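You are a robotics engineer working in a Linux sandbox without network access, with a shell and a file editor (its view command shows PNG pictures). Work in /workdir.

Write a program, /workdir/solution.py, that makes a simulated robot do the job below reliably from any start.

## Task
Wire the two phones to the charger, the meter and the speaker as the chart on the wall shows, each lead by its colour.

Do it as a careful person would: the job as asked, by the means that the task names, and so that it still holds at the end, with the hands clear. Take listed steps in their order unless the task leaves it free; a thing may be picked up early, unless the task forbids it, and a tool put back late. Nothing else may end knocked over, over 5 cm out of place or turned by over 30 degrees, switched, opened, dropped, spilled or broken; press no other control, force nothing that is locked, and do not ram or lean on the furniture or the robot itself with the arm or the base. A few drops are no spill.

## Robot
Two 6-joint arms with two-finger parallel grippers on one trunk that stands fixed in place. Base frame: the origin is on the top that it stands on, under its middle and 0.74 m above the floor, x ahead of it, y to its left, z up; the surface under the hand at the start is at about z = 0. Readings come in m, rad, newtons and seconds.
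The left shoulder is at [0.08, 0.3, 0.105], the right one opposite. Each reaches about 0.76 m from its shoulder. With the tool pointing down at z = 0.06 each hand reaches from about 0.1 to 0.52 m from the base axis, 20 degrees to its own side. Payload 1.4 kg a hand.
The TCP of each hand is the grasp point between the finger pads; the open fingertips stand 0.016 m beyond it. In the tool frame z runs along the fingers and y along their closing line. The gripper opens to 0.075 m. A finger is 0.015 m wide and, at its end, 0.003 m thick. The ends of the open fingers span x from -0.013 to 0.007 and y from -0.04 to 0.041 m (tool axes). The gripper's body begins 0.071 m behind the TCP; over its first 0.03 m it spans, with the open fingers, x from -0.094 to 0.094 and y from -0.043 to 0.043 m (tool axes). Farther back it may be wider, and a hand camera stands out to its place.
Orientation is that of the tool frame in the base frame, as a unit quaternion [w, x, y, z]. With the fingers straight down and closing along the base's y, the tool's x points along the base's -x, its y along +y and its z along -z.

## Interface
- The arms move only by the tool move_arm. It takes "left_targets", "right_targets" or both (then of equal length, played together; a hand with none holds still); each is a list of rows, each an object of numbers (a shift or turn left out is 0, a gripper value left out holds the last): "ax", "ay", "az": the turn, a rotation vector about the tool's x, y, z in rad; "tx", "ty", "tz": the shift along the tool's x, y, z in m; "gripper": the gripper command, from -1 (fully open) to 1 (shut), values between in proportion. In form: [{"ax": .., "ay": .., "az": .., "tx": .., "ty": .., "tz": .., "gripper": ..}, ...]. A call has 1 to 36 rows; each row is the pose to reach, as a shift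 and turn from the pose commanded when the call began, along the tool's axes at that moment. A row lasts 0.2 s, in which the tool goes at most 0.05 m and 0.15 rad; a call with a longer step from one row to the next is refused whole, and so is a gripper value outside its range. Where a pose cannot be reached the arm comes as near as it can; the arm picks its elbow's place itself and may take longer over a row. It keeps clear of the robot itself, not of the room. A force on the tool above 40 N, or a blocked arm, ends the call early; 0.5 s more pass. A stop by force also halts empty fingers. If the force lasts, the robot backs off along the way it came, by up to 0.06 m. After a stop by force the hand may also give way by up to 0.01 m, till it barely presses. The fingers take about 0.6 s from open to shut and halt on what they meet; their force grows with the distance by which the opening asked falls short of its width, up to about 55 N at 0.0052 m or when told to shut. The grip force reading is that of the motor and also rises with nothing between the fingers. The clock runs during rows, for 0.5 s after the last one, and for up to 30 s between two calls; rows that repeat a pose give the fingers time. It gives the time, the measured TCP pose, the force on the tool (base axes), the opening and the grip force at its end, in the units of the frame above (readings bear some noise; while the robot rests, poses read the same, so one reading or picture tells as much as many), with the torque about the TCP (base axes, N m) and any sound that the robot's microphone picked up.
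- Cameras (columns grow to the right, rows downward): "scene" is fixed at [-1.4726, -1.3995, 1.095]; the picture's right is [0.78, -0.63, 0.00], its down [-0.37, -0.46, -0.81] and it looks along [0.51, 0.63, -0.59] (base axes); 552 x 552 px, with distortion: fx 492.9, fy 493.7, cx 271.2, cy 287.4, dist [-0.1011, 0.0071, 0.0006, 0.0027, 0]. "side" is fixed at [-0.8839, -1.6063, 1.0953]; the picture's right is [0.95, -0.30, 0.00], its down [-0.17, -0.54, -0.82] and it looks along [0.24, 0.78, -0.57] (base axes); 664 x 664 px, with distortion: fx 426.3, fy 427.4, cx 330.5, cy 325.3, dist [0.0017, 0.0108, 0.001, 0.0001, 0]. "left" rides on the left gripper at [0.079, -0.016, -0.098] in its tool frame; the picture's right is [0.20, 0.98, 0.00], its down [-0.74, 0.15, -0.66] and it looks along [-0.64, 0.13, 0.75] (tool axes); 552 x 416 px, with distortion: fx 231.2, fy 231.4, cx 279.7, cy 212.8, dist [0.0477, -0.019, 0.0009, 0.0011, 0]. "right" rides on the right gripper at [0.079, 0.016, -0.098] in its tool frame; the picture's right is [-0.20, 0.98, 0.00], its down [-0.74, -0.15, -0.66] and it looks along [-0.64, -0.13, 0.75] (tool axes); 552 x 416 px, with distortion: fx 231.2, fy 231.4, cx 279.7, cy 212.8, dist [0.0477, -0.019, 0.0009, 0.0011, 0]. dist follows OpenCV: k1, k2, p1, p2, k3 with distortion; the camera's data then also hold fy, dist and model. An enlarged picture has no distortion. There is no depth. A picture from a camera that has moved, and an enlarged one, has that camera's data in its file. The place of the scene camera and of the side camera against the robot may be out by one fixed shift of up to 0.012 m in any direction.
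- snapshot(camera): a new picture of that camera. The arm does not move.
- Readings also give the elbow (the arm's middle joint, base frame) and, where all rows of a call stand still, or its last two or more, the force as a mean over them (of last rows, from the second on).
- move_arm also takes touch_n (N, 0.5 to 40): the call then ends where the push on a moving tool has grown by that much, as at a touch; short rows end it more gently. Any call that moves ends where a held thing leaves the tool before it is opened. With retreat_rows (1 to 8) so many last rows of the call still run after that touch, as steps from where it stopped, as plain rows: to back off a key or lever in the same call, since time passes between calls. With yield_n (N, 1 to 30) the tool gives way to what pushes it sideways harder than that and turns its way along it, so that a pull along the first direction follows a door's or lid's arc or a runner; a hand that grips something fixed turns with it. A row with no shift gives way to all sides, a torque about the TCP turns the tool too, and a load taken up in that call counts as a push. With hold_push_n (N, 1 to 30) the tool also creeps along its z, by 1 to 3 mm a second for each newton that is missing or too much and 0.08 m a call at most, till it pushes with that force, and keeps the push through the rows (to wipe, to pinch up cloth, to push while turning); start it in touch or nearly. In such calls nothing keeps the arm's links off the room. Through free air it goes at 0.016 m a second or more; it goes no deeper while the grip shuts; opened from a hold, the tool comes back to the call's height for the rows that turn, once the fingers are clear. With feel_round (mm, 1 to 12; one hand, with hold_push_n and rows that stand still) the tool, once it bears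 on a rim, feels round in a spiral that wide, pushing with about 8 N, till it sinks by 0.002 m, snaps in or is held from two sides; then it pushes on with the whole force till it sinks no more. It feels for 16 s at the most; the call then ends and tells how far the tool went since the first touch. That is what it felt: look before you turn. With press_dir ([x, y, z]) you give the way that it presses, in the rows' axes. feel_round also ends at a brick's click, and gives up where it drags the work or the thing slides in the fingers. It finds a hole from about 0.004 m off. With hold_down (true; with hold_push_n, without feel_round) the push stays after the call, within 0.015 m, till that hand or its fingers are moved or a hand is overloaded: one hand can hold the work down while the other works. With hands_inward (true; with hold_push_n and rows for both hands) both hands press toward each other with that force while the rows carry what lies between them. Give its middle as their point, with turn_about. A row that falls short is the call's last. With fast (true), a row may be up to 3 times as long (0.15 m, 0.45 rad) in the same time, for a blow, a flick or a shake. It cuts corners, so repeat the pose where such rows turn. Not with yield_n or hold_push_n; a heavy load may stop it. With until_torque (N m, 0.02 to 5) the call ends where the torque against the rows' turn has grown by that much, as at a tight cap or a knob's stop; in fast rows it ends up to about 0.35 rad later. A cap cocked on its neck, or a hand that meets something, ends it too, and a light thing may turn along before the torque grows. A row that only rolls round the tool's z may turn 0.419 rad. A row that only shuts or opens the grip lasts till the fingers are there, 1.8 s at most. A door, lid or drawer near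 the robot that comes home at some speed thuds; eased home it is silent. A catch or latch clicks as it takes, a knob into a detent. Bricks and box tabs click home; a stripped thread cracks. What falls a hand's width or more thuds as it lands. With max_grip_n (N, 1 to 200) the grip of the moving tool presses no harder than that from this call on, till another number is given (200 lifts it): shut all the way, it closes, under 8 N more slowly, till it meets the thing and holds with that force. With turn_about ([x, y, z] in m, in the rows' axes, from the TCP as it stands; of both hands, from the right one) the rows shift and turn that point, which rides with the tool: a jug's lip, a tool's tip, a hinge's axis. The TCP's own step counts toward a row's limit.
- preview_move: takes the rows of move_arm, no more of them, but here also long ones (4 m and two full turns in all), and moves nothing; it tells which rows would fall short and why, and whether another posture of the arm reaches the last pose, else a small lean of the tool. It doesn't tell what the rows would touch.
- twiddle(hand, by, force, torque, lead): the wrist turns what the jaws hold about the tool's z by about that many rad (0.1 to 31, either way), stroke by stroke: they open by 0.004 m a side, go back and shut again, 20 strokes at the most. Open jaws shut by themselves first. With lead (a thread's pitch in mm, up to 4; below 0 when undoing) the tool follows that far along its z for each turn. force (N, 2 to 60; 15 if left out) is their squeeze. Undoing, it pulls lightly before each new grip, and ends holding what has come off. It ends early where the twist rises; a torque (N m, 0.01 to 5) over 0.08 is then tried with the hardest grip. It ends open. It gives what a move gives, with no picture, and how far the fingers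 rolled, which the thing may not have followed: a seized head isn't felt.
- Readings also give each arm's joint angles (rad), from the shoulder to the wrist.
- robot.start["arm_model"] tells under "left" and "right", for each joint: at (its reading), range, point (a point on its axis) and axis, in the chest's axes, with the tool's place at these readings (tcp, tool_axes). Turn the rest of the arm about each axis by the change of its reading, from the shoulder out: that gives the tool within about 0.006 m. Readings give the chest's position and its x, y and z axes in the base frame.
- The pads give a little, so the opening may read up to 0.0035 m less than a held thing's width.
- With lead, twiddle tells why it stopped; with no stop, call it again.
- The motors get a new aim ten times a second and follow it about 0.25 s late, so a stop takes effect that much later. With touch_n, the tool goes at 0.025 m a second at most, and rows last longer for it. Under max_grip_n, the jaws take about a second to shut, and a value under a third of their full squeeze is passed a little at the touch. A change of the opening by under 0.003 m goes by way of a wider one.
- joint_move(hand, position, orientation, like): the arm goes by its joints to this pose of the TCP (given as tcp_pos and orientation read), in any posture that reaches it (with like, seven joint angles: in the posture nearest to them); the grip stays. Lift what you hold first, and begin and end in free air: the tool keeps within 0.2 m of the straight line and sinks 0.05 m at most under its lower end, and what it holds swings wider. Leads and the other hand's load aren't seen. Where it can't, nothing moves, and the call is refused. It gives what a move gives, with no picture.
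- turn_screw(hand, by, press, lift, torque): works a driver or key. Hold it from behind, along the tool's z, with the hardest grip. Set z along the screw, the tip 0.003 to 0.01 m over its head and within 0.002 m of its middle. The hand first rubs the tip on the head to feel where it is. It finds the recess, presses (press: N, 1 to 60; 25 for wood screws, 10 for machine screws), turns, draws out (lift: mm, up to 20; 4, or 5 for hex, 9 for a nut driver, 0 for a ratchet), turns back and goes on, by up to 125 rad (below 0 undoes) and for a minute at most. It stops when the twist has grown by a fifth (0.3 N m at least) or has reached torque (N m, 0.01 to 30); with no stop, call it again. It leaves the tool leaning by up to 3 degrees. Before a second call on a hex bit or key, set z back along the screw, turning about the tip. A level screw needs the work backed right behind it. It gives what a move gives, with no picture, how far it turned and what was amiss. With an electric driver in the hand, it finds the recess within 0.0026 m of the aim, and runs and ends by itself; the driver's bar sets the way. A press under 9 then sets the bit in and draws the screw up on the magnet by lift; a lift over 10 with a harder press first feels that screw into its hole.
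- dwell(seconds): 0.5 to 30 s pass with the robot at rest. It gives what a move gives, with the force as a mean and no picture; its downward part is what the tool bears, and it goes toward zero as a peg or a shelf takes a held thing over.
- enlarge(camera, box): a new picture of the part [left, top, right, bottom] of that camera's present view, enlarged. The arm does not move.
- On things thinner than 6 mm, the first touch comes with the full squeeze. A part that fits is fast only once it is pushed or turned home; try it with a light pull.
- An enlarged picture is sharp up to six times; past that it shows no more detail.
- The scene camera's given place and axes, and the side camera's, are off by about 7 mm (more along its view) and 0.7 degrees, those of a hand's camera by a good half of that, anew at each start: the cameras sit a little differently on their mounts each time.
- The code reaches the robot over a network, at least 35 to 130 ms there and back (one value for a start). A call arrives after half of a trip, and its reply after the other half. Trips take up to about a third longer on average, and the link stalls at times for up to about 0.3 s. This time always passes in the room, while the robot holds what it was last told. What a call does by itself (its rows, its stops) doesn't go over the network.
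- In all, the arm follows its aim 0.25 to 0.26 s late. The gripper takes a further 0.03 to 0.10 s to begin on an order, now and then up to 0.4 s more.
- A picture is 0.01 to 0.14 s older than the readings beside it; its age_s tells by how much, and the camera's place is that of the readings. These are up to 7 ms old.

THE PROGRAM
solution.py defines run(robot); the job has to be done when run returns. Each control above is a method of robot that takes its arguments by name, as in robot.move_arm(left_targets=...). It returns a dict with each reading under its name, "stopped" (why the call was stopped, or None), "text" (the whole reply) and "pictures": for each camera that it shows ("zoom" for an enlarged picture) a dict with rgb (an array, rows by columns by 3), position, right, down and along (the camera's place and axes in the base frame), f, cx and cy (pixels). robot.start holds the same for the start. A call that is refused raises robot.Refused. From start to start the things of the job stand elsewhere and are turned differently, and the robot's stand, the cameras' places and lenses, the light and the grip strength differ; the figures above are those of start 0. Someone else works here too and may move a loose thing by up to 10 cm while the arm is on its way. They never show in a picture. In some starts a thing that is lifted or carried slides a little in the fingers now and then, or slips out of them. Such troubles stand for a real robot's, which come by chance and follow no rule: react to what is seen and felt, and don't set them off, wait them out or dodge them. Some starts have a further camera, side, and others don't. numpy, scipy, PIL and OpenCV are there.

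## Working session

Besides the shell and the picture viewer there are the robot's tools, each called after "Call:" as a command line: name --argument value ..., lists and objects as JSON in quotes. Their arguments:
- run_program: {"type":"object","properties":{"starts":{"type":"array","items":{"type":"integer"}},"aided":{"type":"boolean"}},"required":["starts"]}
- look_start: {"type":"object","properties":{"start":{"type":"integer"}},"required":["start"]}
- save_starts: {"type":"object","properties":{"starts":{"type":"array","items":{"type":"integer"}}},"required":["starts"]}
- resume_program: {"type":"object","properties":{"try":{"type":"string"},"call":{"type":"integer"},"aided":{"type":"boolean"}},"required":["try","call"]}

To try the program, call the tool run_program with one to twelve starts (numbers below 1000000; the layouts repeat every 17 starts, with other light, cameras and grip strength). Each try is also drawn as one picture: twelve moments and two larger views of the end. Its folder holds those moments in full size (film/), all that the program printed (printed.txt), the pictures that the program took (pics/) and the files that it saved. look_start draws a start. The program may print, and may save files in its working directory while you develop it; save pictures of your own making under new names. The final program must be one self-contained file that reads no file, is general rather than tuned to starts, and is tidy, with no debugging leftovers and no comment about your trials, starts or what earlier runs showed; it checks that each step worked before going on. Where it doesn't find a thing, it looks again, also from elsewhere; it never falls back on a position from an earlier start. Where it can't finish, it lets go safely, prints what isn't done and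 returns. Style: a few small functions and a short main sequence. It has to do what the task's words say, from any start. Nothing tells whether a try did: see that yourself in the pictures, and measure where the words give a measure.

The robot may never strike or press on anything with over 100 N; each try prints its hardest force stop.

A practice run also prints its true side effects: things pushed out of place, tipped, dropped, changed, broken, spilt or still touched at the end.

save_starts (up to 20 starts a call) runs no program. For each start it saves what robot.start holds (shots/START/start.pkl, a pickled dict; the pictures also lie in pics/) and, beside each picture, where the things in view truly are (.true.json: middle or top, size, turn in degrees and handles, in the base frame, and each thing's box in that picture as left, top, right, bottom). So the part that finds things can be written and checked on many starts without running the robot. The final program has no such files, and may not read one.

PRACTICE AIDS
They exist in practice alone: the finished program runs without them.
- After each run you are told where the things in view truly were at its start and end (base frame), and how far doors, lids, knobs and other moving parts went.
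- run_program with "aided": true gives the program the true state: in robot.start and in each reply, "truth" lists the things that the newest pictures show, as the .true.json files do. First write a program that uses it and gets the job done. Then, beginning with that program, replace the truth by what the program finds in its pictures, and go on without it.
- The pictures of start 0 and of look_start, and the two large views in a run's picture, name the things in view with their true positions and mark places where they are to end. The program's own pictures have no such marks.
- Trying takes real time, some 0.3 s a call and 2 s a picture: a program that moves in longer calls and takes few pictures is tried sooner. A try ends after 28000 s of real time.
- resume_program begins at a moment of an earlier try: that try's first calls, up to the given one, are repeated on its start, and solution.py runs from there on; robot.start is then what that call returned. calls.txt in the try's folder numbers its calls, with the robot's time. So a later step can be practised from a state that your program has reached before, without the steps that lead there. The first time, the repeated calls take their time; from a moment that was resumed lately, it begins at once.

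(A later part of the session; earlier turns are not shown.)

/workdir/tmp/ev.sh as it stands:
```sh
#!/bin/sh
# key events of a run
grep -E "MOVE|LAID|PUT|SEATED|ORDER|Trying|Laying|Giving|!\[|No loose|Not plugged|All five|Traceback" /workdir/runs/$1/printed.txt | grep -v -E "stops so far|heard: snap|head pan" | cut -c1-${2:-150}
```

```bash
cd /workdir; cat dev/f_handle.py
```

```text
# ---------------------------------------------------------------- the bench

SEARCH_PLACES = grid((-.11, -.24), np.linspace(-.33, .42, 7), [0])


class Bench:
    """Both hands, of which one works while the other is parked, and what is known of the table."""

    def __init__(self, robot):
        self.hands = [Hand(robot, 'right'), Hand(robot, 'left')]
        self.hand = None
        self.mishaps = (Trouble, robot.Refused, ValueError, cv2.error)
        self.seated = set()  # the sockets that have their plug
        self.tried = []  # the places where a grip is not to be counted on again
        self.maps = {colour: np.zeros(TABLE.shape[:2], np.float32) for colour in LEAD_COLOURS}

    def use(self, hand):
        if self.hand not in (None, hand):
            self.hand.park()
        self.hand = hand
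        return hand

    def seated_boxes(self):
        return [carry(socket_pose(name), plug_box(PLUGS[SOCKETS[name][1]])) for name in self.seated]

    def clutter(self, colours):
        """A map of where leads of these colours were last seen."""
        return np.max([self.maps[colour] * (colour in colours) for colour in self.maps], 0)

    def tries(self, plug):
        return sum(norm(place - middle(plug.pose)) < 10 * MM for place in self.tried)

    def locate(self, point=None, size=None, tip=None):
        """A picture whose pose is put right by the shelf in it, and whether that worked."""
        picture = self.hand.look(point, size)
        for box in self.seated_boxes():
            picture.cover(grid(*box.T), 2 * MM)
        if tip is not None:
            picture.cover(carry(self.hand.pose() @ tip, grid((-.05, 0), (-.008, .008), (-.006, .006))), MM)
        return picture, see_shelf(self.hand, picture)

    def look_over(self, place, height=.23):
        """A top view of the table round a place, or None if no hand can take it. It updates the leads' maps."""
        hands = sorted(self.hands, key=lambda hand: hand is not self.hand)
        for yaw, hand, tilt in product((0, 35, -35, 70, -70), hands, (12, 22, 0, -10)):
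            pose = tool((0, 0, 0), yaw * DEG, tilt * DEG)
            sight = carry(pose, [-.36, 0, 1])
            pose = frame([*place[:2], 0] + height * sight / sight[2]) @ pose @ frame(-hand.eye[:3, 3])
            if hand.leeway(pose) > .08:
                self.use(hand).travel(pose)
                picture = self.locate()[0]
                show('over', picture)  #D
                view = TopView(picture)
                sharp = (view.free > 0) & (norm(TABLE[..., :2] - place[:2], axis=2) < height)
                for colour, shown in self.maps.items():
                    shown[sharp] = view.shows(colour)[sharp]
                return view
        return None


def calibrate(bench, hand):
    """Learn where the hand's camera, the arm and the shelf truly are."""
    if bench.hand:
        hand.errors[18:], hand.doubt[18:, 18:] = bench.hand.errors[18:], np.eye(3) * .012 ** 2
    side, here = bench.use(hand).outward, hand.pose()[:3, 3]
    hand.go(tool(here + [-.04, -.03 * side, .1], 0, 40 * DEG), tool(here + [-.04, -.08 * side, .2], 0, 80 * DEG))
    hand.calibrate_eye()
    hand.go(tool(here + [-.08, -.2 * side, .06], 0, 35 * DEG))
    seen = bench.locate()[1]
    for x, y, z, yaw, tilt in ((-.1, .03, .12, 0, 30), (-.06, .15, .08, 15, 40), (-.13, .07, .08, -25, 45),
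                               (-.15, .09, .14, 20, 20), (-.06, .03, .075, 0, 35)):
        hand.go(tool((x, side * y - hand.errors[19], z if seen else z + .06), side * yaw * DEG, tilt * DEG))
        seen += bench.locate()[1]
    say(hand.side, 'eye', hand.eye[:3, 3] * 1000, 'shelf', hand.errors[18:] * 1000, seen)  #D
    if seen < 2:
        raise Trouble('the shelf is not to be seen')


def sizes_of(kinds):
    """The sizes of these kinds of plug as they lie, flat or on edge."""
    return {PLUGS[kind][:2][::way]: kind for kind in kinds for way in (1, -1)}


def close_up(bench, view, pose):
    """An enlarged picture of a plug in a view that has just been taken."""
    picture = bench.hand.look(middle(pose), .1)
    picture.pose = view.pose
    return picture


def find_plugs(bench, colour, kinds, start):
    """Search the table, from start outward, for a lead's loose plugs and for free cable behind them."""
    plugs, cables = [], []
    for looks, place in enumerate([start, *sorted(SEARCH_PLACES, key=lambda place: norm(place - start))]):
        view = bench.look_over(place)
        for rank, guess in enumerate(spot_plugs(view, colour, .55) if view else ()):
            if len(plugs) < len(kinds) and all(norm(middle(guess) - middle(plug.pose)) > 12 * MM for plug in plugs):
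                plug = examine(close_up(bench, view, guess), colour, sizes_of(kinds), middle(guess))
                plugs += [plug] if plug else []
                if plug or rank < len(spot_plugs(view, colour, .75)):
                    cables += spot_cable(view, colour, guess @ shift(-.08), guess)
        if len(plugs) == len(kinds) or plugs and looks >= 1 or cables and looks >= 3:
            break
    return plugs + cables


# ---------------------------------------------------------------- gripping a plug

TILT = 40 * DEG  # at this tilt the fingers' far edges stay clear of a device's face
TILTS = np.r_[TILT, np.radians((22, 5, -10, -22))]  # the last ones are for places close to a shoulder
MOST_LEAN = 14, 30  # the roll and pitch, in degrees, up to which the gripper follows a plug that leans
GRIP_ROOM, HANGING_HEIGHT = 10 * MM, .46
SHORTFALL = 1.2 * MM  # the arm stops about so far above its aim
OVER_CABLES = 3.5 * MM  # fingertips at this height pass over a cable that lies on the table
SPOTS = TABLE[::10, ::10].reshape(-1, 3)
Grasp = namedtuple('Grasp', 'hand tilt turn cramp')  # cramp is the room that it lacks


def grasp_pose(size, tilt=TILT, turn=0.):
    """The tool's pose in the frame of a level plug, with its fingertips just above the plug's underside."""
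    corner = np.array([-5.5, 0, .7 - size[1] / 2 - 13 * min(np.sin(tilt), 0)]) * MM
    return level(MIDDLE, turn) @ tool(corner, 0, tilt) @ frame(-FINGERTIP * [1, 0, 1])


def upright(pose, most_roll=0, most_pitch=0):
    """A plug's pose, levelled about its middle till it leans by no more than so many degrees."""
    yaw, pitch, roll = Rotation.from_matrix(pose[:3, :3]).as_euler('ZYX', degrees=True)
    angles = yaw, np.clip(pitch, -most_pitch / 15, most_pitch), np.clip(.7 * roll, -most_roll, most_roll)
    return frame(middle(pose), Rotation.from_euler('ZYX', angles, degrees=True).as_matrix()) @ frame(-MIDDLE)


def on_edge(plug):
    return plug.size[0] < plug.size[1]


def leans(plug):
    """Whether a flat plug stands on its edge, or is on its way there."""
    return on_edge(plug) or plug.size[0] > plug.size[1] and abs(plug.pose[2, 1]) > np.sin(25 * DEG)


def clearance(bench, pose, width):
    """How far the gripper, with the gap between its fingers, stays from what stands on and beside the shelf.

    That includes the seated plugs and the stretches of cable that stand out from them.
    """
    cuts = np.vstack([np.linspace(a, b, 7) for a, b in zip(FINGER, FINGER[1:])])
    parts = [grid(np.linspace(a[0], b[0], 9), np.linspace(-1, 1, 11) * (width / 2 + b[1]), a[2:]) for a, *_, b in cuts]
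    points = carry(pose, np.vstack([GRIPPER_BODY, *parts]))[:, None]
    tails = [carry(socket_pose(name), np.array([[-52, -1, -10], [-26, 1, 2]]) * MM) for name in bench.seated]
    beside = [[-.3, -1, -1], [1, SHELF_ENDS[0] * MM - .065, .025]]
    boxes = np.array([*SHELF.solids, *bench.seated_boxes(), *tails, beside])
    return np.maximum(boxes[:, 0] - points, points - boxes[:, 1]).max(2).min()


def possible_grasps(bench, plug):
    """The ways to grip a plug that are within reach."""
    for turn, tilt, hand in product((0, np.pi), TILTS[int(on_edge(plug)):], bench.hands):
        grip = grasp_pose(plug.size, tilt, turn)
        if hand.leeway(upright(plug.pose) @ grip, aloft(upright(plug.pose) @ grip)) > .05:
            room = clearance(bench, upright(plug.pose, *MOST_LEAN) @ grip, max(plug.size) * MM + GRIP_ROOM)
            yield Grasp(hand, tilt, turn, max(3 * MM - room, 0))


def look_close(bench, plug):
    """The pose to grip a plug in, as seen from just above it, and how much higher what lies beside it makes that."""
    picture = bench.hand.look(middle(plug.pose), .09)
    if plug.kind == 'cable':
        parts = spot_cable(TopView(picture), plug.colour, plug.pose, plug.pose @ plug.ahead)
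        say(' cable', [fmt(gap(plug.pose, part.pose)) for part in parts]); show('cable', picture, *[(plug_shape(plug.size, plug.colour), part.pose) for part in parts[:1]])  #D
        if not parts:
            raise Trouble(f'the {plug.colour} cable does not lie free')
        return shift(z=-3 * MM) @ parts[0].pose, 0
    seen = examine(picture, plug.colour, {plug.size: plug.kind}, middle(plug.pose))
    if not seen:
        raise Trouble(f'one {plug.colour} plug is no longer where it was')
    if covered(picture, seen) and bench.tries(plug) < 3:
        raise Trouble(f'another lead lies across one {plug.colour} plug')
    pose = upright(seen.pose, *MOST_LEAN)
    fingertips = carry(pose @ grasp_pose(plug.size), FINGERTIP * [1, 0, 1])[2]
    return shift(z=-SHORTFALL) @ pose, max(OVER_CABLES - fingertips, 0) * crowded(picture, seen)


def go_down(hand, grip):
    """Lower the open fingers to a grip, and once more if the arm stops a little short."""
    hand.go(shift(z=.02) @ grip)
    hand.go(grip, stride=7 * MM)
    short = hand.pose()[2, 3] - grip[2, 3]
    say(' short', round(short * 1000, 1))  #D
    if short > 10 * MM:
        raise Trouble('something is in the way of the fingers')
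    if short > 3 * SHORTFALL:
        hand.go(shift(z=SHORTFALL) @ grip)


def pick(bench, plug, grasp):
    """Grip a plug firmly, or a cable lightly. Tells if the grip is good enough to push the plug in."""
    hand = bench.use(grasp.hand)
    above = [shift(z=.06) @ upright(plug.pose) @ grasp_pose(plug.size, min(tilt * DEG, grasp.tilt), grasp.turn)
             for tilt in (15, 25, 40)]
    bench.tried.append(middle(plug.pose))
    hand.travel(max(above, key=lambda pose: hand.leeway(pose) > .05), grip=max(plug.size) * MM + GRIP_ROOM)
    pose, higher = look_close(bench, plug)
    grip = shift(z=higher) @ pose @ grasp_pose(plug.size, grasp.tilt, grasp.turn)
    go_down(hand, grip)
    say(' miss', fmt(gap(hand.pose(), grip)), 'higher', round(higher * 1000, 1))  #D
    if plug.kind == 'cable':
        hand.open(2 * MM)
        say(' width', hand.read('width') * 1000, plug.size, hand.read('gripper_force')); show('shut', hand.look(middle(plug.pose), .07))  #D
        return False
    hand.close(10)
    width = hand.read('width') / MM
    say(' width', width, plug.size, hand.read('gripper_force')); show('shut', hand.look(middle(plug.pose), .07))  #D
    if not plug.size[0] - 2.5 < width < max(plug.size) + 2.5:
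        raise Trouble(f'the fingers do not close on one {plug.colour} plug alone')
    hand.close(200)
    bench.tried.pop()
    return higher < MM and width < plug.size[0] + 1


def let_go(hand):
    hand.open(np.clip(hand.read('width') + 9 * MM, 18 * MM, FULL_WIDTH))
    hand.go(shift(z=.05) @ hand.pose() @ shift(z=-.015))


def free_hand(bench):
    """After a mishap, lower what the hand still holds to the table in front of the shelf, and let go."""
    hand = bench.hand
    x, y, z = hand.pose()[:3, 3]
    with suppress(*bench.mishaps):
        if hand.holds() and z > .035:
            hand.travel(tool((min(x, -.1), y, .025), heading(hand.pose()), 22 * DEG))
    with suppress(*bench.mishaps):
        let_go(hand)


def high_poses(hand, side, *places):
    """Poses in the air, with the held plug heading away from the shoulder, or to a side of that, and hardly up."""
    poses = []
    for place in places:
        x, y, _ = place + hand.errors[18:] - hand.points[0]
        options = (tool(place, np.arctan2(y, x) + aside * DEG, tilt * DEG) for aside, tilt in product(
            dict.fromkeys((45 * side, 30 * side, 0, 25, -25)), (*range(40, 105, 5), 30, 20)))
        poses += islice((pose for pose in options if hand.leeway(pose) > .1), 1)
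    if not poses:
        raise Trouble('a place is out of reach')
    return poses


def lift(hand, x, y):
    """Lift the held plug over a place, till its lead hangs clear of the table and of the other leads."""
    x, y = np.clip([x, y], [-.16, -.31], [-.03, .42])
    rise = high_poses(hand, 0, (x, y, .15), (x, y, .25), (x, y, .35), (-.11, y, HANGING_HEIGHT))
    hand.go(shift(z=.035) @ hand.pose(), *rise, stride=25 * MM)


def lay(hand, landing, side):
    """Set the lower plug of a hanging lead on a spot, and draw the lead away to one side.

    The upper plug heads to that side, so that the lower one falls the same way up.
    """
    top, = high_poses(hand, side, (*landing[:2], HANGING_HEIGHT))
    x, y, _ = carry(level(landing, heading(top)), [.04, 0, 0]) - [.012, side * .007, 0]
    hand.go(*high_poses(hand, side, (x, y, HANGING_HEIGHT)), stride=20 * MM)
    hand.robot.dwell(seconds=1)
    hand.go(*high_poses(hand, side, (x, y, .38), (x - .04, y + side * .09, .27), (x - .06, y + side * .11, .2)),
            stride=15 * MM)


def curled(pose, most):
    return abs(heading(pose)) > most * DEG


def put_down(plug, grasp, costs, anchor):
    """Lay the held plug on the cheapest spot within reach; gives that spot. One on its edge is tipped over.

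    A held cable gets no farther from the lead's other end, at anchor, and is hardly turned.
    """
    hand, tip_over = grasp.hand, on_edge(plug) * RNG.choice((-1, 1)) * 40 * DEG
    grip = grasp_pose(plug.size, max(grasp.tilt, 0), grasp.turn)
    grip = frame(-MIDDLE, rot([tip_over, 0, 0])) @ inv(plug.ahead) @ grip
    yaws, best_yaw, tether = np.arange(-3, 4) * 40 * DEG, .05 * heading(plug.pose), 1
    if plug.kind == 'cable':
        best_yaw = np.clip(heading(plug.pose @ plug.ahead), -.7, .7)
        tether = max(norm(hand.pose()[:3, 3] - anchor) + .01, .2)
    for choice in np.argsort(costs[:, None] + .15 * np.abs(yaws - best_yaw), None)[:1500]:
        spot, yaw = SPOTS[choice // len(yaws)], yaws[choice % len(yaws)]
        pose = level([*spot[:2], (plug.size[1] / 2 + 1.5) * MM], yaw) @ grip
        if norm(pose[:3, 3] - anchor) < tether and hand.leeway(pose, aloft(pose)) > .08:
            say('PUT', spot * 1000, round(yaw / DEG), round(float(costs[choice // len(yaws)]), 3))  #D
            hand.travel(shift(z=.02) @ pose, stride=25 * MM)
            hand.go(pose, stride=8 * MM)
            let_go(hand)
            return spot
    raise Trouble(f'there is no room for one {plug.colour} plug')


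# ---------------------------------------------------------------- plugging in

STIFFNESS = np.array([80, 80, 80, 10, 10, 10])  # of the joints, in N m per radian
STAND_OFF, AIM_HIGH = 3 * MM, .6 * MM
HOME_FORCE = 13  # takes a plug the last millimetre after its snap


def see_held(hand, plug):
    """Measure the plug's pose in the fingers."""
    prior = hand.pose() @ inv(grasp_pose(plug.size)) @ shift(y=hand.outward * .5 * MM)
    picture, shape = hand.look(middle(prior), .045), plug_shape(plug.size, plug.colour)
    if plug.colour != 'black':
        hand.hide_fingers(picture, [-hand.outward])
    pose, _, share = fit(shape, [picture], prior, spread((3.5, .4, 2), (1, 3, .7), MIDDLE), (5, 3, 2, 1, 1))
    x, _, z, _, pitch, _ = gap(prior @ frame(MIDDLE), pose @ frame(MIDDLE))
    say(' held', fmt(gap(prior, pose)), round(share, 2)); show('held', picture, (shape, pose))  #D
    if share < .48 or abs(x) > 6 * MM or z < -4 * MM or abs(pitch) > 6 * DEG:
        raise Trouble(f'one {plug.colour} plug has shifted in the fingers')
    return inv(hand.pose()) @ pose


def see_tip(bench, tip, seat):
    """The pose of the held plug's tip in the frame of its socket."""
    picture, seen = bench.locate(seat[:3, 3], .22, tip)
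    if not seen:
        raise Trouble('a socket is not to be seen')
    return inv(seat) @ picture.pose @ inv(bench.hand.eye) @ tip


def aim(bench, tip, seat, goal):
    """Bring the tip to a pose in front of its socket; gives the pose that it came to."""
    pose = see_tip(bench, tip, seat)
    for allowed in np.array([.6, .7, .8, .9, 1.1]) * MM:
        bench.hand.glide(gap(pose @ inv(tip), goal @ inv(tip)), np.array([.02, 0, 0]))
        pose = see_tip(bench, tip, seat)
        say(' aim', fmt(gap(goal, pose)))  #D
        if np.abs(gap(goal, pose)[1:3]).max() < allowed:
            break
    return pose


def push(bench, tip, length, seat, pose):
    """Push the plug with growing force till it snaps in; if it does not, draw it back. Tells if it is home.

    The joints are soft, so each is turned on by as much as the force will bend it back.
    """
    hand = bench.hand
    start, sent = shift(-pose[0, 3]) @ hand.pose(), hand.joints()
    hand.heard.discard('snap')

    def press(depth, force):
        nonlocal sent
        before, joints = sent, hand.reach(shift(depth) @ start, sent)
        tcp, rates = hand.forward(joints)
        sent = joints + rates.T @ np.r_[force, 0, 0, np.cross(tcp[:3, :3] @ tip[:3, 3], [force, 0, 0])] / STIFFNESS
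        try:
            hand.play(np.linspace(before, sent, 5)[[0, 1, 2, 3, 4, 4]])
        except bench.mishaps:
            if not hand.holds() and 'snap' not in hand.heard:
                raise
            sent = hand.joints()

    def tip_now():
        place = (inv(seat) @ bench.locate(seat[:3, 3], .22, tip)[0].pose @ inv(hand.eye) @ tip)[:3, 3]
        say('  push', force, fmt(shift(*place)), hand.read('ft_force'), hand.heard)  #D
        return place

    depth = 0
    for force in (0, 2, 4.5, 7, 10, 13, 16, 20):
        press(np.clip(depth, 0, .014) + 2 * MM, force)
        depth, *aside = tip_now() - [0, 0, AIM_HIGH]
        if 'snap' in hand.heard:
            press(depth + 2 * MM, max(force, HOME_FORCE))
            press(depth, 0)
            return True
        if depth > length + 3 * MM or force > 4 and depth < 2 * MM and (np.abs(aside).max() > 2.2 * MM or force > 12):
            break
    for force in (0, -4, -8, -12):
        press(-10 * MM, force)
        if tip_now()[0] < -4 * MM:
            break
    press(-20 * MM, 0)
    return False


def plug_in(bench, plug, socket):
    """Measure the held plug against the plain front of the shelf, aim it and push it home."""
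    hand, seat, length = bench.hand, socket_pose(socket), PLUGS[plug.kind][2] * MM
    showing = shift(-.058, seat[1, 3], .02) @ grasp_pose(plug.size)
    hand.travel(showing, stride=25 * MM)
    for higher in (0, .6 * MM, 0):
        tip = see_held(hand, plug) @ shift(length)
        hand.go(seat @ shift(-.022) @ inv(tip), stride=15 * MM)
        if push(bench, tip, length, seat, aim(bench, tip, seat, shift(-STAND_OFF, 0, AIM_HIGH + higher))):
            bench.seated.add(socket)
            say('SEATED', socket)  #D
            return let_go(hand)
        hand.go(showing, stride=15 * MM)
    raise Trouble(f'the {plug.colour} plug does not go into {socket}')
```

```bash
cd /workdir; ls runs/040_start343 | head; ls runs/040_start343/pics | wc -l; cat runs/040_start343/printed.txt | head -20; sh tmp/ev.sh 037_start241 | head -80
```

```text
calls.txt
film
film.png
pics
printed.txt
solution.py
456
All five leads are plugged in.
[38] ORDER black {'black': ['orange'], 'blue': ['orange', 'red'], 'orange': ['purple'], 'purple': ['blue'], 'red': ['black', 'orange']}
[43] MOVE orange meter IN (13, 8) [-142.3 32.9 4.0 | 0.3 2.1 -12.3] False left 22 0 cost 0.90 [-100.  310.] 61.7
[50] LAID -1 [-120.  390.]
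[54] PUT [-120.  310.    4.] 0 0.0
[65] ORDER black {'black': [], 'blue': ['red'], 'orange': ['purple'], 'purple': ['blue'], 'red': ['black']}
[70] MOVE black speaker AUX (10, 10) [-88.0 178.2 5.2 | 0.0 -1.6 23.5] False left 22 0 cost 0.94 [  0. 155.] 115.8
[77] LAID 1 [-120.   80.]
[81] PUT [-120.  160.    4.] 0 0.0
[92] ORDER black {'black': [], 'blue': ['red'], 'orange': ['purple'], 'purple': ['blue'], 'red': ['black']}
[97] MOVE black speaker AUX (10, 10) [-101.7 157.0 4.5 | 0.2 -2.1 -11.5] True left 40 0 cost 0.03 None 166.9
[130] SEATED speaker AUX
[135] MOVE black white phone jack (10, 10) [-107.1 82.0 4.3 | -0.5 -1.6 -24.3] True left 40 0 cost 0.03 None 214.4
[160] SEATED white phone jack
[169] ORDER red {'blue': ['red'], 'orange': ['purple'], 'purple': ['blue'], 'red': []}
[176] MOVE red speaker 5 V (11, 11) [-58.7 17.7 5.5 | -0.1 0.2 4.4] False left 22 0 cost 1.10 [  0. 195.] 257.7
[184] LAID 1 [-130.   90.]
[188] PUT [-100.  170.    4.] 0 0.095
[199] ORDER red {'blue': [], 'orange': ['purple'], 'purple': ['blue'], 'red': []}
[204] MOVE red charger 5 V (11, 11) [-122.7 82.3 4.8 | 0.6 1.4 -36.2] True left 40 0 cost -0.00 None 324.9
[231] SEATED charger 5 V
[236] MOVE red speaker 5 V (11, 11) [-81.8 176.3 4.7 | -2.2 6.0 33.2] True left 40 0 cost -0.02 None 365.7
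  ![264] stopped in row 5 (left hand): the arm was blocked (hand on something outside); the commanded pose is now the measured one
  ![266] stopped in row 5 (left hand): the arm was blocked (hand on something outside); the commanded pose is now the measured one
[296] SEATED speaker 5 V
[305] ORDER blue {'blue': [], 'orange': ['purple'], 'purple': ['blue']}
[309] MOVE blue white phone USB (13, 8) [-154.5 -207.7 3.0 | -1.6 1.3 23.4] False right 22 0 cost 1.12 [ 0.   48.93] 449.1
[316] LAID 1 [-120.  -30.]
[320] PUT [-160.   20.    4.] 0 0.057
[331] ORDER blue {'blue': [], 'orange': ['purple'], 'purple': []}
[335] MOVE blue white phone USB (13, 8) [-145.0 14.7 2.1 | 1.4 1.1 -11.0] True left 40 0 cost -0.06 None 504.1
[360] SEATED white phone USB
[365] MOVE blue charger 1 (16, 9) [-126.3 -38.1 2.9 | 2.7 0.2 -54.3] True left 40 0 cost -0.00 None 540.8
[390] SEATED charger 1
[399] ORDER purple {'orange': ['purple'], 'purple': []}
[403] MOVE purple pink phone USB (13, 8) [-61.8 -173.9 3.7 | 0.8 0.4 -2.9] False right 22 0 cost 1.09 [   0. -263.] 591.2
[411] LAID -1 [-130. -180.]
[415] PUT [-120. -260.    4.] 0 0.0
[426] ORDER purple {'orange': [], 'purple': []}
[431] MOVE purple meter OUT (16, 9) [-124.4 -185.5 3.2 | -1.1 0.6 27.3] True right 40 0 cost -0.00 None 643.3
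[456] SEATED meter OUT
[461] MOVE purple pink phone USB (13, 8) [-80.7 -278.8 3.4 | 1.3 0.5 -27.3] True right 40 0 cost 0.03 None 681.5
[492] SEATED pink phone USB
[501] ORDER orange {'orange': []}
[505] MOVE orange meter IN (13, 8) [-102.7 311.9 4.3 | -0.7 0.4 9.9] False left 22 0 cost 1.33 [   0. -146.] 737.3
[512] LAID -1 [-120.  -80.]
[516] PUT [-120. -140.    4.] 0 0.025
[527] ORDER orange {'orange': []}
[531] MOVE orange charger 2 (16, 9) [-110.5 -97.1 3.9 | -0.2 0.6 15.2] True right 40 0 cost -0.00 None 794.2
[558] SEATED charger 2
[563] MOVE orange meter IN (13, 8) [-69.1 -161.5 3.6 | 0.8 0.8 -22.3] True right 40 0 cost 0.02 None 833.2
[588] SEATED meter IN
All five leads are plugged in.
```

```bash
cd /workdir; cat dev/c_things.py dev/e_find.py
```

```text
# ---------------------------------------------------------------- the things (sizes in mm)

SHELF_TOP, SHELF_FRONT, SHELF_ENDS = 30, -3.5, (-307.4, 227.7)
# y of the middle, width, depth, height, edge radius, tint
DEVICES = {'speaker': (175, 84, 70, 72, 2.8, 'grey'), 'white phone': (78, 66, 135, 15, 3.8, 'any'),
           'charger': (-40, 126, 90, 44, 3.4, 'grey'), 'meter': (-166, 84, 60, 44, 3.7, 'yellow'),
           'pink phone': (-263, 66, 135, 15, 3.8, 'pink')}
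# device, kind, y, z
SOCKETS = {'speaker 5 V': ('speaker', 'barrel', 195, 45), 'speaker AUX': ('speaker', 'jack', 155, 45),
           'white phone jack': ('white phone', 'jack', 97, 36.6), 'white phone USB': ('white phone', 'C', 70, 36.6),
           'charger 5 V': ('charger', 'barrel', 2, 45), 'charger 1': ('charger', 'A', -40, 45),
           'charger 2': ('charger', 'A', -82, 45), 'meter IN': ('meter', 'C', -146, 45),
           'meter OUT': ('meter', 'A', -186, 45), 'pink phone USB': ('pink phone', 'C', -263, 36.6)}
# half width and half height of the dark opening
OPENINGS = {'barrel': (2.7, 2.7), 'jack': (2, 2), 'A': (6.37, 2.46), 'C': (4.85, 1.8)}
# width and height of the body, length of the metal tip
PLUGS = {'barrel': (11, 11, 10), 'jack': (10, 10, 14), 'A': (16, 9, 9), 'C': (13, 8, 7)}
BODY = 26 * MM
MIDDLE = np.array([-BODY / 2, 0, 0])


def opening_edges(kind, y, z):
    wide, high = OPENINGS[kind]
    if wide == high:
        angles = np.arange(12) * np.pi / 6
        ring, count = np.c_[np.cos(angles), np.sin(angles)] / np.cos(np.pi / 12), 1
    else:
        ring, count = np.array([[-1, -1], [1, -1], [1, 1], [-1, 1]]), 4
    corners = np.c_[0 * ring[:, 0], ring * [wide, high] + [y, z]] * MM
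    return patch_edges(corners, [-1, 0, 0], 'any', 'any', count, hole=True)


def device_box(name):
    y, width, depth, height = DEVICES[name][:4]
    return np.array([[0, y - width / 2, SHELF_TOP], [depth, y + width / 2, SHELF_TOP + height]]) * MM


def device_edges(name):
    """A device's openings and its outline above the cradle, or a phone's screen."""
    (low, high), (radius, tint) = device_box(name), DEVICES[name][4:]
    parts = [opening_edges(*socket[1:]) for socket in SOCKETS.values() if socket[0] == name]
    if 'phone' in name:
        screen = grid((low[0] + 4 * MM, high[0] - 3 * MM), (low[1] + 4.1 * MM, high[1] - 4.1 * MM), [high[2]])
        return parts + [patch_edges(screen[[0, 1, 3, 2]], [0, 0, 1], 'grey', 'any', 14)]
    outline = box_edges(low, high, radius * MM, tint, keep=lambda normal: normal[2] >= 0)
    return parts + [outline[outline['at'][:, 2] > 40 * MM]]


def shelf_shape():
    board = np.array([[SHELF_FRONT, SHELF_ENDS[0], 0], [140, SHELF_ENDS[1], SHELF_TOP]]) * MM
    edges = [box_edges(*board, .3 * MM, 'wood', 'green', 5 * MM, lambda normal: normal[0] < 0 and normal[2] <= 0)]
    edges += [part for name in DEVICES for part in device_edges(name)]
    return Shape(edges, np.array([board] + [device_box(name) for name in DEVICES]) + [[1.2 * MM], [-1.2 * MM]])


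def shelf_spots():
    along = np.linspace(*SHELF_ENDS, 32)[1:-1]
    parts = [spots('wood', 1, [SHELF_FRONT], along, (4, 26)), spots('green', 1, (-9, -20), along, [0]),
             spots('green', 1, [SHELF_FRONT], np.add(SHELF_ENDS, (-5, 5)), (5, 10, 15))]
    for y, width, _, height, _, tint in DEVICES.values():
        across = y + np.linspace(-.42, .42, 6) * width
        parts.append(spots('grey' if tint == 'any' else tint, 1 + (tint in ('yellow', 'pink')), [0], across,
                           SHELF_TOP + height * np.array([.2, .55, .85])))
    return np.vstack(parts) * [MM, MM, MM, 1, 1]


def plug_box(size):
    return np.array([[-BODY, -size[0] / 2 * MM, -size[1] / 2 * MM], [0, size[0] / 2 * MM, size[1] / 2 * MM]])


def plug_shape(size, colour):
    """A plug's body. It is glossy, so its rim and any face seen at a flat angle take on other colours."""
    body, neck = plug_box(size), np.array([[-9, -2.9, -2.9], [0, 2.9, 2.9]]) * MM - [BODY, 0, 0]
    edges = np.r_[box_edges(*body, 2 * MM, colour, step=MM), corner_edges(*body, 2 * MM, colour)]
    black, (x, y, z) = colour == 'black', edges['at'].T / MM
    brow, flank = (z > 0) & (x > -3), (z < 0) & (np.abs(y) > size[0] / 2 - 2.1)
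    edges['radius'] -= (.27 if black else .1) * MM
    edges['inside'][black | brow | flank & (colour == 'red')] = TINT['any']
    edges['hole'] = black & ~brow
    return Shape([edges], [body + [[.8 * MM], [-.8 * MM]], neck], .2 * black)


def plug_spots(colour):
    """Points on a plug and its cable, and round it, about the middle of its body."""
    return np.vstack([spots(colour, 1, np.linspace(-10, 10, 7), (-3.5, 0, 3.5), [0]),
                      spots(colour, 2, (-15, -19, -23, -27), [0], [0]),
                      spots(colour, -1, (-8, 0, 8), (-13, 13), [0]),
                      spots(colour, -1, (-22, -28), (-8, 8), [0]),
                      spots(colour, -1.5, (19, 23), (-3, 0, 3), [0])]) * [MM, MM, MM, 1, 1]


def middle(pose):
    """The middle of a plug's body."""
    return carry(pose, MIDDLE)


def socket_pose(name):
    return shift(0, *np.multiply(SOCKETS[name][2:], MM))


SHELF = shelf_shape()


# ---------------------------------------------------------------- finding things

LEAD_COLOURS = ('black', 'blue', 'orange', 'purple', 'red')
# maps with a point for each millimetre
TABLE = np.dstack(np.broadcast_arrays(np.c_[-450:-5], np.r_[-420:520], 4)) * MM
WALL = np.dstack(np.broadcast_arrays(200, np.r_[300:-350:-1], np.c_[80:350])) * MM
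# size is the body's width and height as it lies; a stretch of cable counts as a thin plug with the real one ahead
Plug = namedtuple('Plug', 'colour kind size pose ahead', defaults=[np.eye(4)])


class TopView(Picture):
    """A picture redrawn as a map of the table, as if under even light.

    An enlarged picture is sharp enough to tell hard shadows from black things, so these are lit up too.
    """

    def __init__(self, picture):
        pixels, self.pose = picture.pixels(TABLE), picture.pose
        self.free = np.float32(peek(picture.free, pixels) > .99)
        rgb = np.where(self.free[..., None], peek(picture.rgb, pixels), TABLE_COLOUR)
        self.hsv = cv2.cvtColor(rgb, cv2.COLOR_RGB2HSV)
        if picture.f > 500:
            self.hsv[..., 2] = np.maximum(self.hsv[..., 2], TABLE_COLOUR[1] * self.shows('green'))
        light = cv2.medianBlur(np.uint8(np.clip(self.hsv[..., 2] * 255, 1, 255)), 51)
        self.hsv[..., 2] *= TABLE_COLOUR[1] * 255 / light

    @staticmethod
    def pixels(points):
        return (points - TABLE[0, 0])[..., 1::-1] / MM

    def shows(self, tint):
        return likeness(self.hsv, TINT[tint]) * self.free

    def search(self, marks, seeds, least):
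        """The level poses at these seeds where the marks match best, each well away from the better ones."""
        seeds = seeds[::1 + len(seeds) // 900]
        turns = np.array([level((0, 0, 0), yaw) for yaw in np.arange(-180, 180, 10) * DEG])
        poses, found = np.tile(turns, (len(seeds), 1, 1)), []
        poses[:, :3, 3] = np.repeat(seeds, len(turns), 0)
        scores = self.match(marks, poses, .5) if len(seeds) else np.zeros(1)
        while scores.max() > least and len(found) < 5:
            best = poses[scores.argmax()]
            found.append(best @ frame(-MIDDLE))
            near = np.abs(carry(inv(best), poses[:, :3, 3]))
            scores[(near[:, 0] < 24 * MM) & (near[:, 1] < 10 * MM)] = 0
        return found


def in_axes(covariance, pose):
    """A covariance given in a pose's axes, in those of its parent frame."""
    turn = np.kron(np.eye(2), pose[:3, :3])
    turn[:3, 3:] = np.cross(np.eye(3), pose[:3, 3]) @ pose[:3, :3]
    return turn @ covariance @ turn.T


def guess_shelf(picture, covariance):
    """The shelf's rough pose, by its colours."""
    mean, wide, marks = np.zeros(6), covariance, shelf_spots()
    for blur, count in zip(np.geomspace(6, 1, 10), [6000] + [800] * 9):
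        steps = RNG.multivariate_normal(mean, wide, count)
        poses = np.array([nudge(step) for step in steps])
        score = 150 * picture.match(marks, poses, blur * picture.f / 250) - .3 * dot(steps @ inv(covariance), steps)
        best = steps[np.argsort(-score)[:60]]
        wide = .75 * (best - mean).T @ (best - mean) / len(best) + .15 * wide
        mean = best.mean(0)
    return nudge(mean)


def see_shelf(hand, picture):
    """Fit the shelf, learn the arm's errors from it and correct the picture's pose; tells if it worked."""
    pose = hand.pose()
    covariance = in_axes(hand.unsureness()[1], pose)
    lost, fits = np.trace(hand.doubt[18:, 18:]) > 9e-3, []
    for attempt in range(3):
        start = guess_shelf(picture, covariance) if attempt or lost else None
        fits.append(fit(SHELF, [picture], np.eye(4), 4 * covariance, (8, 5, 3, 2, 1), start))
        shelf, unsure, share = max(fits, key=lambda found: found[2])
        say('  shelf', attempt, round(share, 2), len(SHELF.outline(picture, shelf)[0]), fmt(gap(pose, inv(shelf) @ pose)))  #D
        if share > (.55 if attempt < 2 or lost else .42) and len(SHELF.outline(picture, shelf)[0]) > 40:
            picture.pose = inv(shelf) @ picture.pose
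            hand.learn(inv(shelf) @ pose, in_axes(unsure, inv(pose) @ shelf))
            return True
    show('noshelf', picture, (SHELF, np.eye(4)))  #D
    return False


def chart_colours(picture):
    """The colours of the chart's lines from left to right, where all ten run side by side; or None."""
    rgb = peek(picture.rgb * picture.free[..., None], picture.pixels(WALL))
    hsv = cv2.cvtColor(rgb, cv2.COLOR_RGB2HSV)
    paper = cv2.morphologyEx(rgb.min(2), cv2.MORPH_CLOSE, np.ones((1, 17)))
    ink = (rgb.min(2) > 0) & (rgb.min(2) < .6 * paper)
    like = np.dstack([ink * .1] + [likeness(hsv * [1, 1, 0], TINT[colour]) for colour in LEAD_COLOURS[1:]])
    votes = Counter()
    for marks, row in zip(ink, like):
        runs = np.split(row, np.flatnonzero(np.diff(marks, prepend=False)))[1::2]
        lines = tuple(LEAD_COLOURS[run.mean(0).argmax()] for run in runs if 1 < len(run) < 15)
        votes[lines] += sorted(lines) == sorted(2 * LEAD_COLOURS)
    lines, count = votes.most_common(1)[0]
    say('chart', lines, count)  #D
    return lines if count > 5 else None


def spot_plugs(view, colour, least):
    """The poses of what looks like a plug of this colour lying on the table, best first."""
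    like = view.shows(colour)
    thick = (cv2.blur(like, (7, 7)) * (cv2.blur(like, (35, 35)) < .6))[::2, ::2]
    return view.search(plug_spots(colour), TABLE[::2, ::2][thick > max(.6, np.sort(thick, None)[-600])], least)


def spot_cable(view, colour, near, plug_pose):
    """Stretches of a plug's cable that lie near a pose and have bare table on both sides, nearest first."""
    along = np.linspace(-12, 12, 7)
    marks = np.vstack([spots(colour, 2, along, [0], [0]), spots('green', 1, along, (-10, -6.5, 6.5, 10), [0])])
    seeds = TABLE[(view.shows(colour) > .5) & (norm(TABLE - middle(near), axis=2) < 35 * MM)]
    parts = [part if part[:3, 0] @ near[:3, 0] > 0 else part @ level(2 * MIDDLE, np.pi)
             for part in view.search(marks * [MM, MM, MM, 1, 1], seeds, .7) if abs(part[:3, 0] @ near[:3, 0]) > .6]
    parts.sort(key=lambda part: norm(middle(part) - middle(near)))
    return [Plug(colour, 'cable', (4, 4), shift(z=-2 * MM) @ part, inv(part) @ plug_pose) for part in parts]


def examine(picture, colour, sizes, near):
    """The plug that lies near a point, with whichever of these sizes (and their kinds) fits best; or None.

    Its cable may hold it rolled to a side or nose down.
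    """
    guesses = [pose for pose in spot_plugs(TopView(picture), colour, .4) if norm(middle(pose) - near) < 25 * MM]
    guesses.sort(key=lambda pose: norm(middle(pose) - near) > 9 * MM)
    starts = [(place[:2], heading(guess)) for guess in guesses[:1] for place in (middle(guess), near)]
    best, least = None, .65
    for (roll, pitch), (place, yaw), size in product(((0, 0), (0, 22), (30, 5), (-30, 5)), starts, sizes):
        doubt = .12 * bool(pitch)
        if least + doubt < .98:
            height = (size[1] / 2 + pitch / 4 + abs(roll) / 20) * MM
            prior = level([*place, height], yaw) @ frame(axes=rot([roll * DEG, pitch * DEG, 0])) @ frame(-MIDDLE)
            shape = plug_shape(size, colour)
            pose, _, share = fit(shape, [picture], prior, spread((4, 4, 2), (6, 6, 10), MIDDLE), (5, 3, 2, 1))
            say('  examine', colour, size, roll, pitch, fmt(pose), len(shape.outline(picture, pose)[0]), round(share, 2))  #D
            if share - doubt > least and len(shape.outline(picture, pose)[0]) > 40:
                best, least = Plug(colour, sizes[size], size, pose), share - doubt
    show('examine', picture, *([(plug_shape(best.size, colour), best.pose)] if best else []))  #D
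    return best


def covered(picture, plug):
    """Whether another lead lies across the plug."""
    top = grid(np.arange(-25, -6, .5), np.arange(-3, 3.5, .5), [plug.size[1] / 2]) * MM
    hsv = peek(picture.hsv, picture.pixels(carry(plug.pose, top)).reshape(38, -1, 2))
    say('  covered', {c: round(float(cv2.blur(likeness(hsv, TINT[c]), (5, 5)).max()), 2) for c in LEAD_COLOURS if c != plug.colour})  #D
    return any(cv2.blur(likeness(hsv, TINT[colour]), (5, 5)).max() > .7 for colour in {*LEAD_COLOURS} - {plug.colour})


def crowded(picture, plug):
    """Whether anything lies beside the plug, where the fingers would catch it."""
    half = plug.size[0] / 2
    picture.cover(carry(plug.pose, grid(*plug_box(plug.size).T)), 0)
    beside = grid(np.arange(-27, -5, .5), np.r_[-half - 7:-half - 1:.5, half + 1.5:half + 7.5:.5], [0]) * MM
    pixels = picture.pixels(carry(plug.pose, beside) * [1, 1, 0] + [0, 0, 2 * MM]).reshape(44, -1, 2)
    other = (1 - likeness(peek(picture.hsv, pixels), TINT['green'])) * peek(picture.free, pixels)
    say('  crowded', round(float(cv2.blur(other, (4, 6)).max()), 2))  #D
    return cv2.blur(other, (4, 6)).max() > .7
```

```bash
cd /workdir; ls runs/040_start343/film; ls runs/040_start343/pics | tail -40; grep -n "stopped\|blocked" runs/040_start343/calls.txt | cut -c1-200 | head; head -5 runs/040_start343/calls.txt | cut -c1-300; cat tmp/endpics.py
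```

```text
00_0s.png
01_35s.png
02_64s.png
03_104s.png
04_151s.png
05_192s.png
06_268s.png
07_335s.png
08_469s.png
09_649s.png
10_722s.png
11_817s.png
602_zoom.json
602_zoom.png
604_zoom.json
604_zoom.png
606_zoom.json
606_zoom.png
608_zoom.json
608_zoom.png
610_zoom.json
610_zoom.png
612_zoom.json
612_zoom.png
614_zoom.json
614_zoom.png
621_zoom.json
621_zoom.png
622_zoom.json
622_zoom.png
623_zoom.json
623_zoom.png
624_zoom.json
624_zoom.png
626_zoom.json
626_zoom.png
627_zoom.json
627_zoom.png
628_zoom.json
628_zoom.png
629_zoom.json
629_zoom.png
632_zoom.json
632_zoom.png
633_zoom.json
633_zoom.png
634_zoom.json
634_zoom.png
635_zoom.json
635_zoom.png
636_zoom.json
636_zoom.png
1 3.2 s move_arm
2 3.3 s enlarge
3 5.5 s move_arm
4 5.5 s enlarge
5 7.8 s move_arm
import sys,glob,cv2,numpy as np,json
rows=[]
for r in sys.argv[1:]:
    fs=sorted(glob.glob('/workdir/runs/%s/pics/*_zoom.png'%r),key=lambda f:int(f.split('/')[-1].split('_')[0]))[-13:]
    ims=[]
    for f in fs:
        j=json.load(open(f[:-3]+'json'))
        if j.get('f',j.get('fx'))<500: continue
        im=cv2.imread(f)[::-1,::-1]; h,w=im.shape[:2]; im=im[:,(w-h)//2:(w+h)//2]
        im=cv2.resize(im,(138,138),interpolation=cv2.INTER_AREA); ims.append(im)
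    ims+= [np.zeros((138,138,3),np.uint8)]*(10-len(ims)); row=np.hstack(ims[:10]); cv2.putText(row,r[-3:],(2,14),0,.5,(0,255,255)); rows.append(row)
cv2.imwrite('/workdir/tmp/a.png',np.vstack(rows))
```

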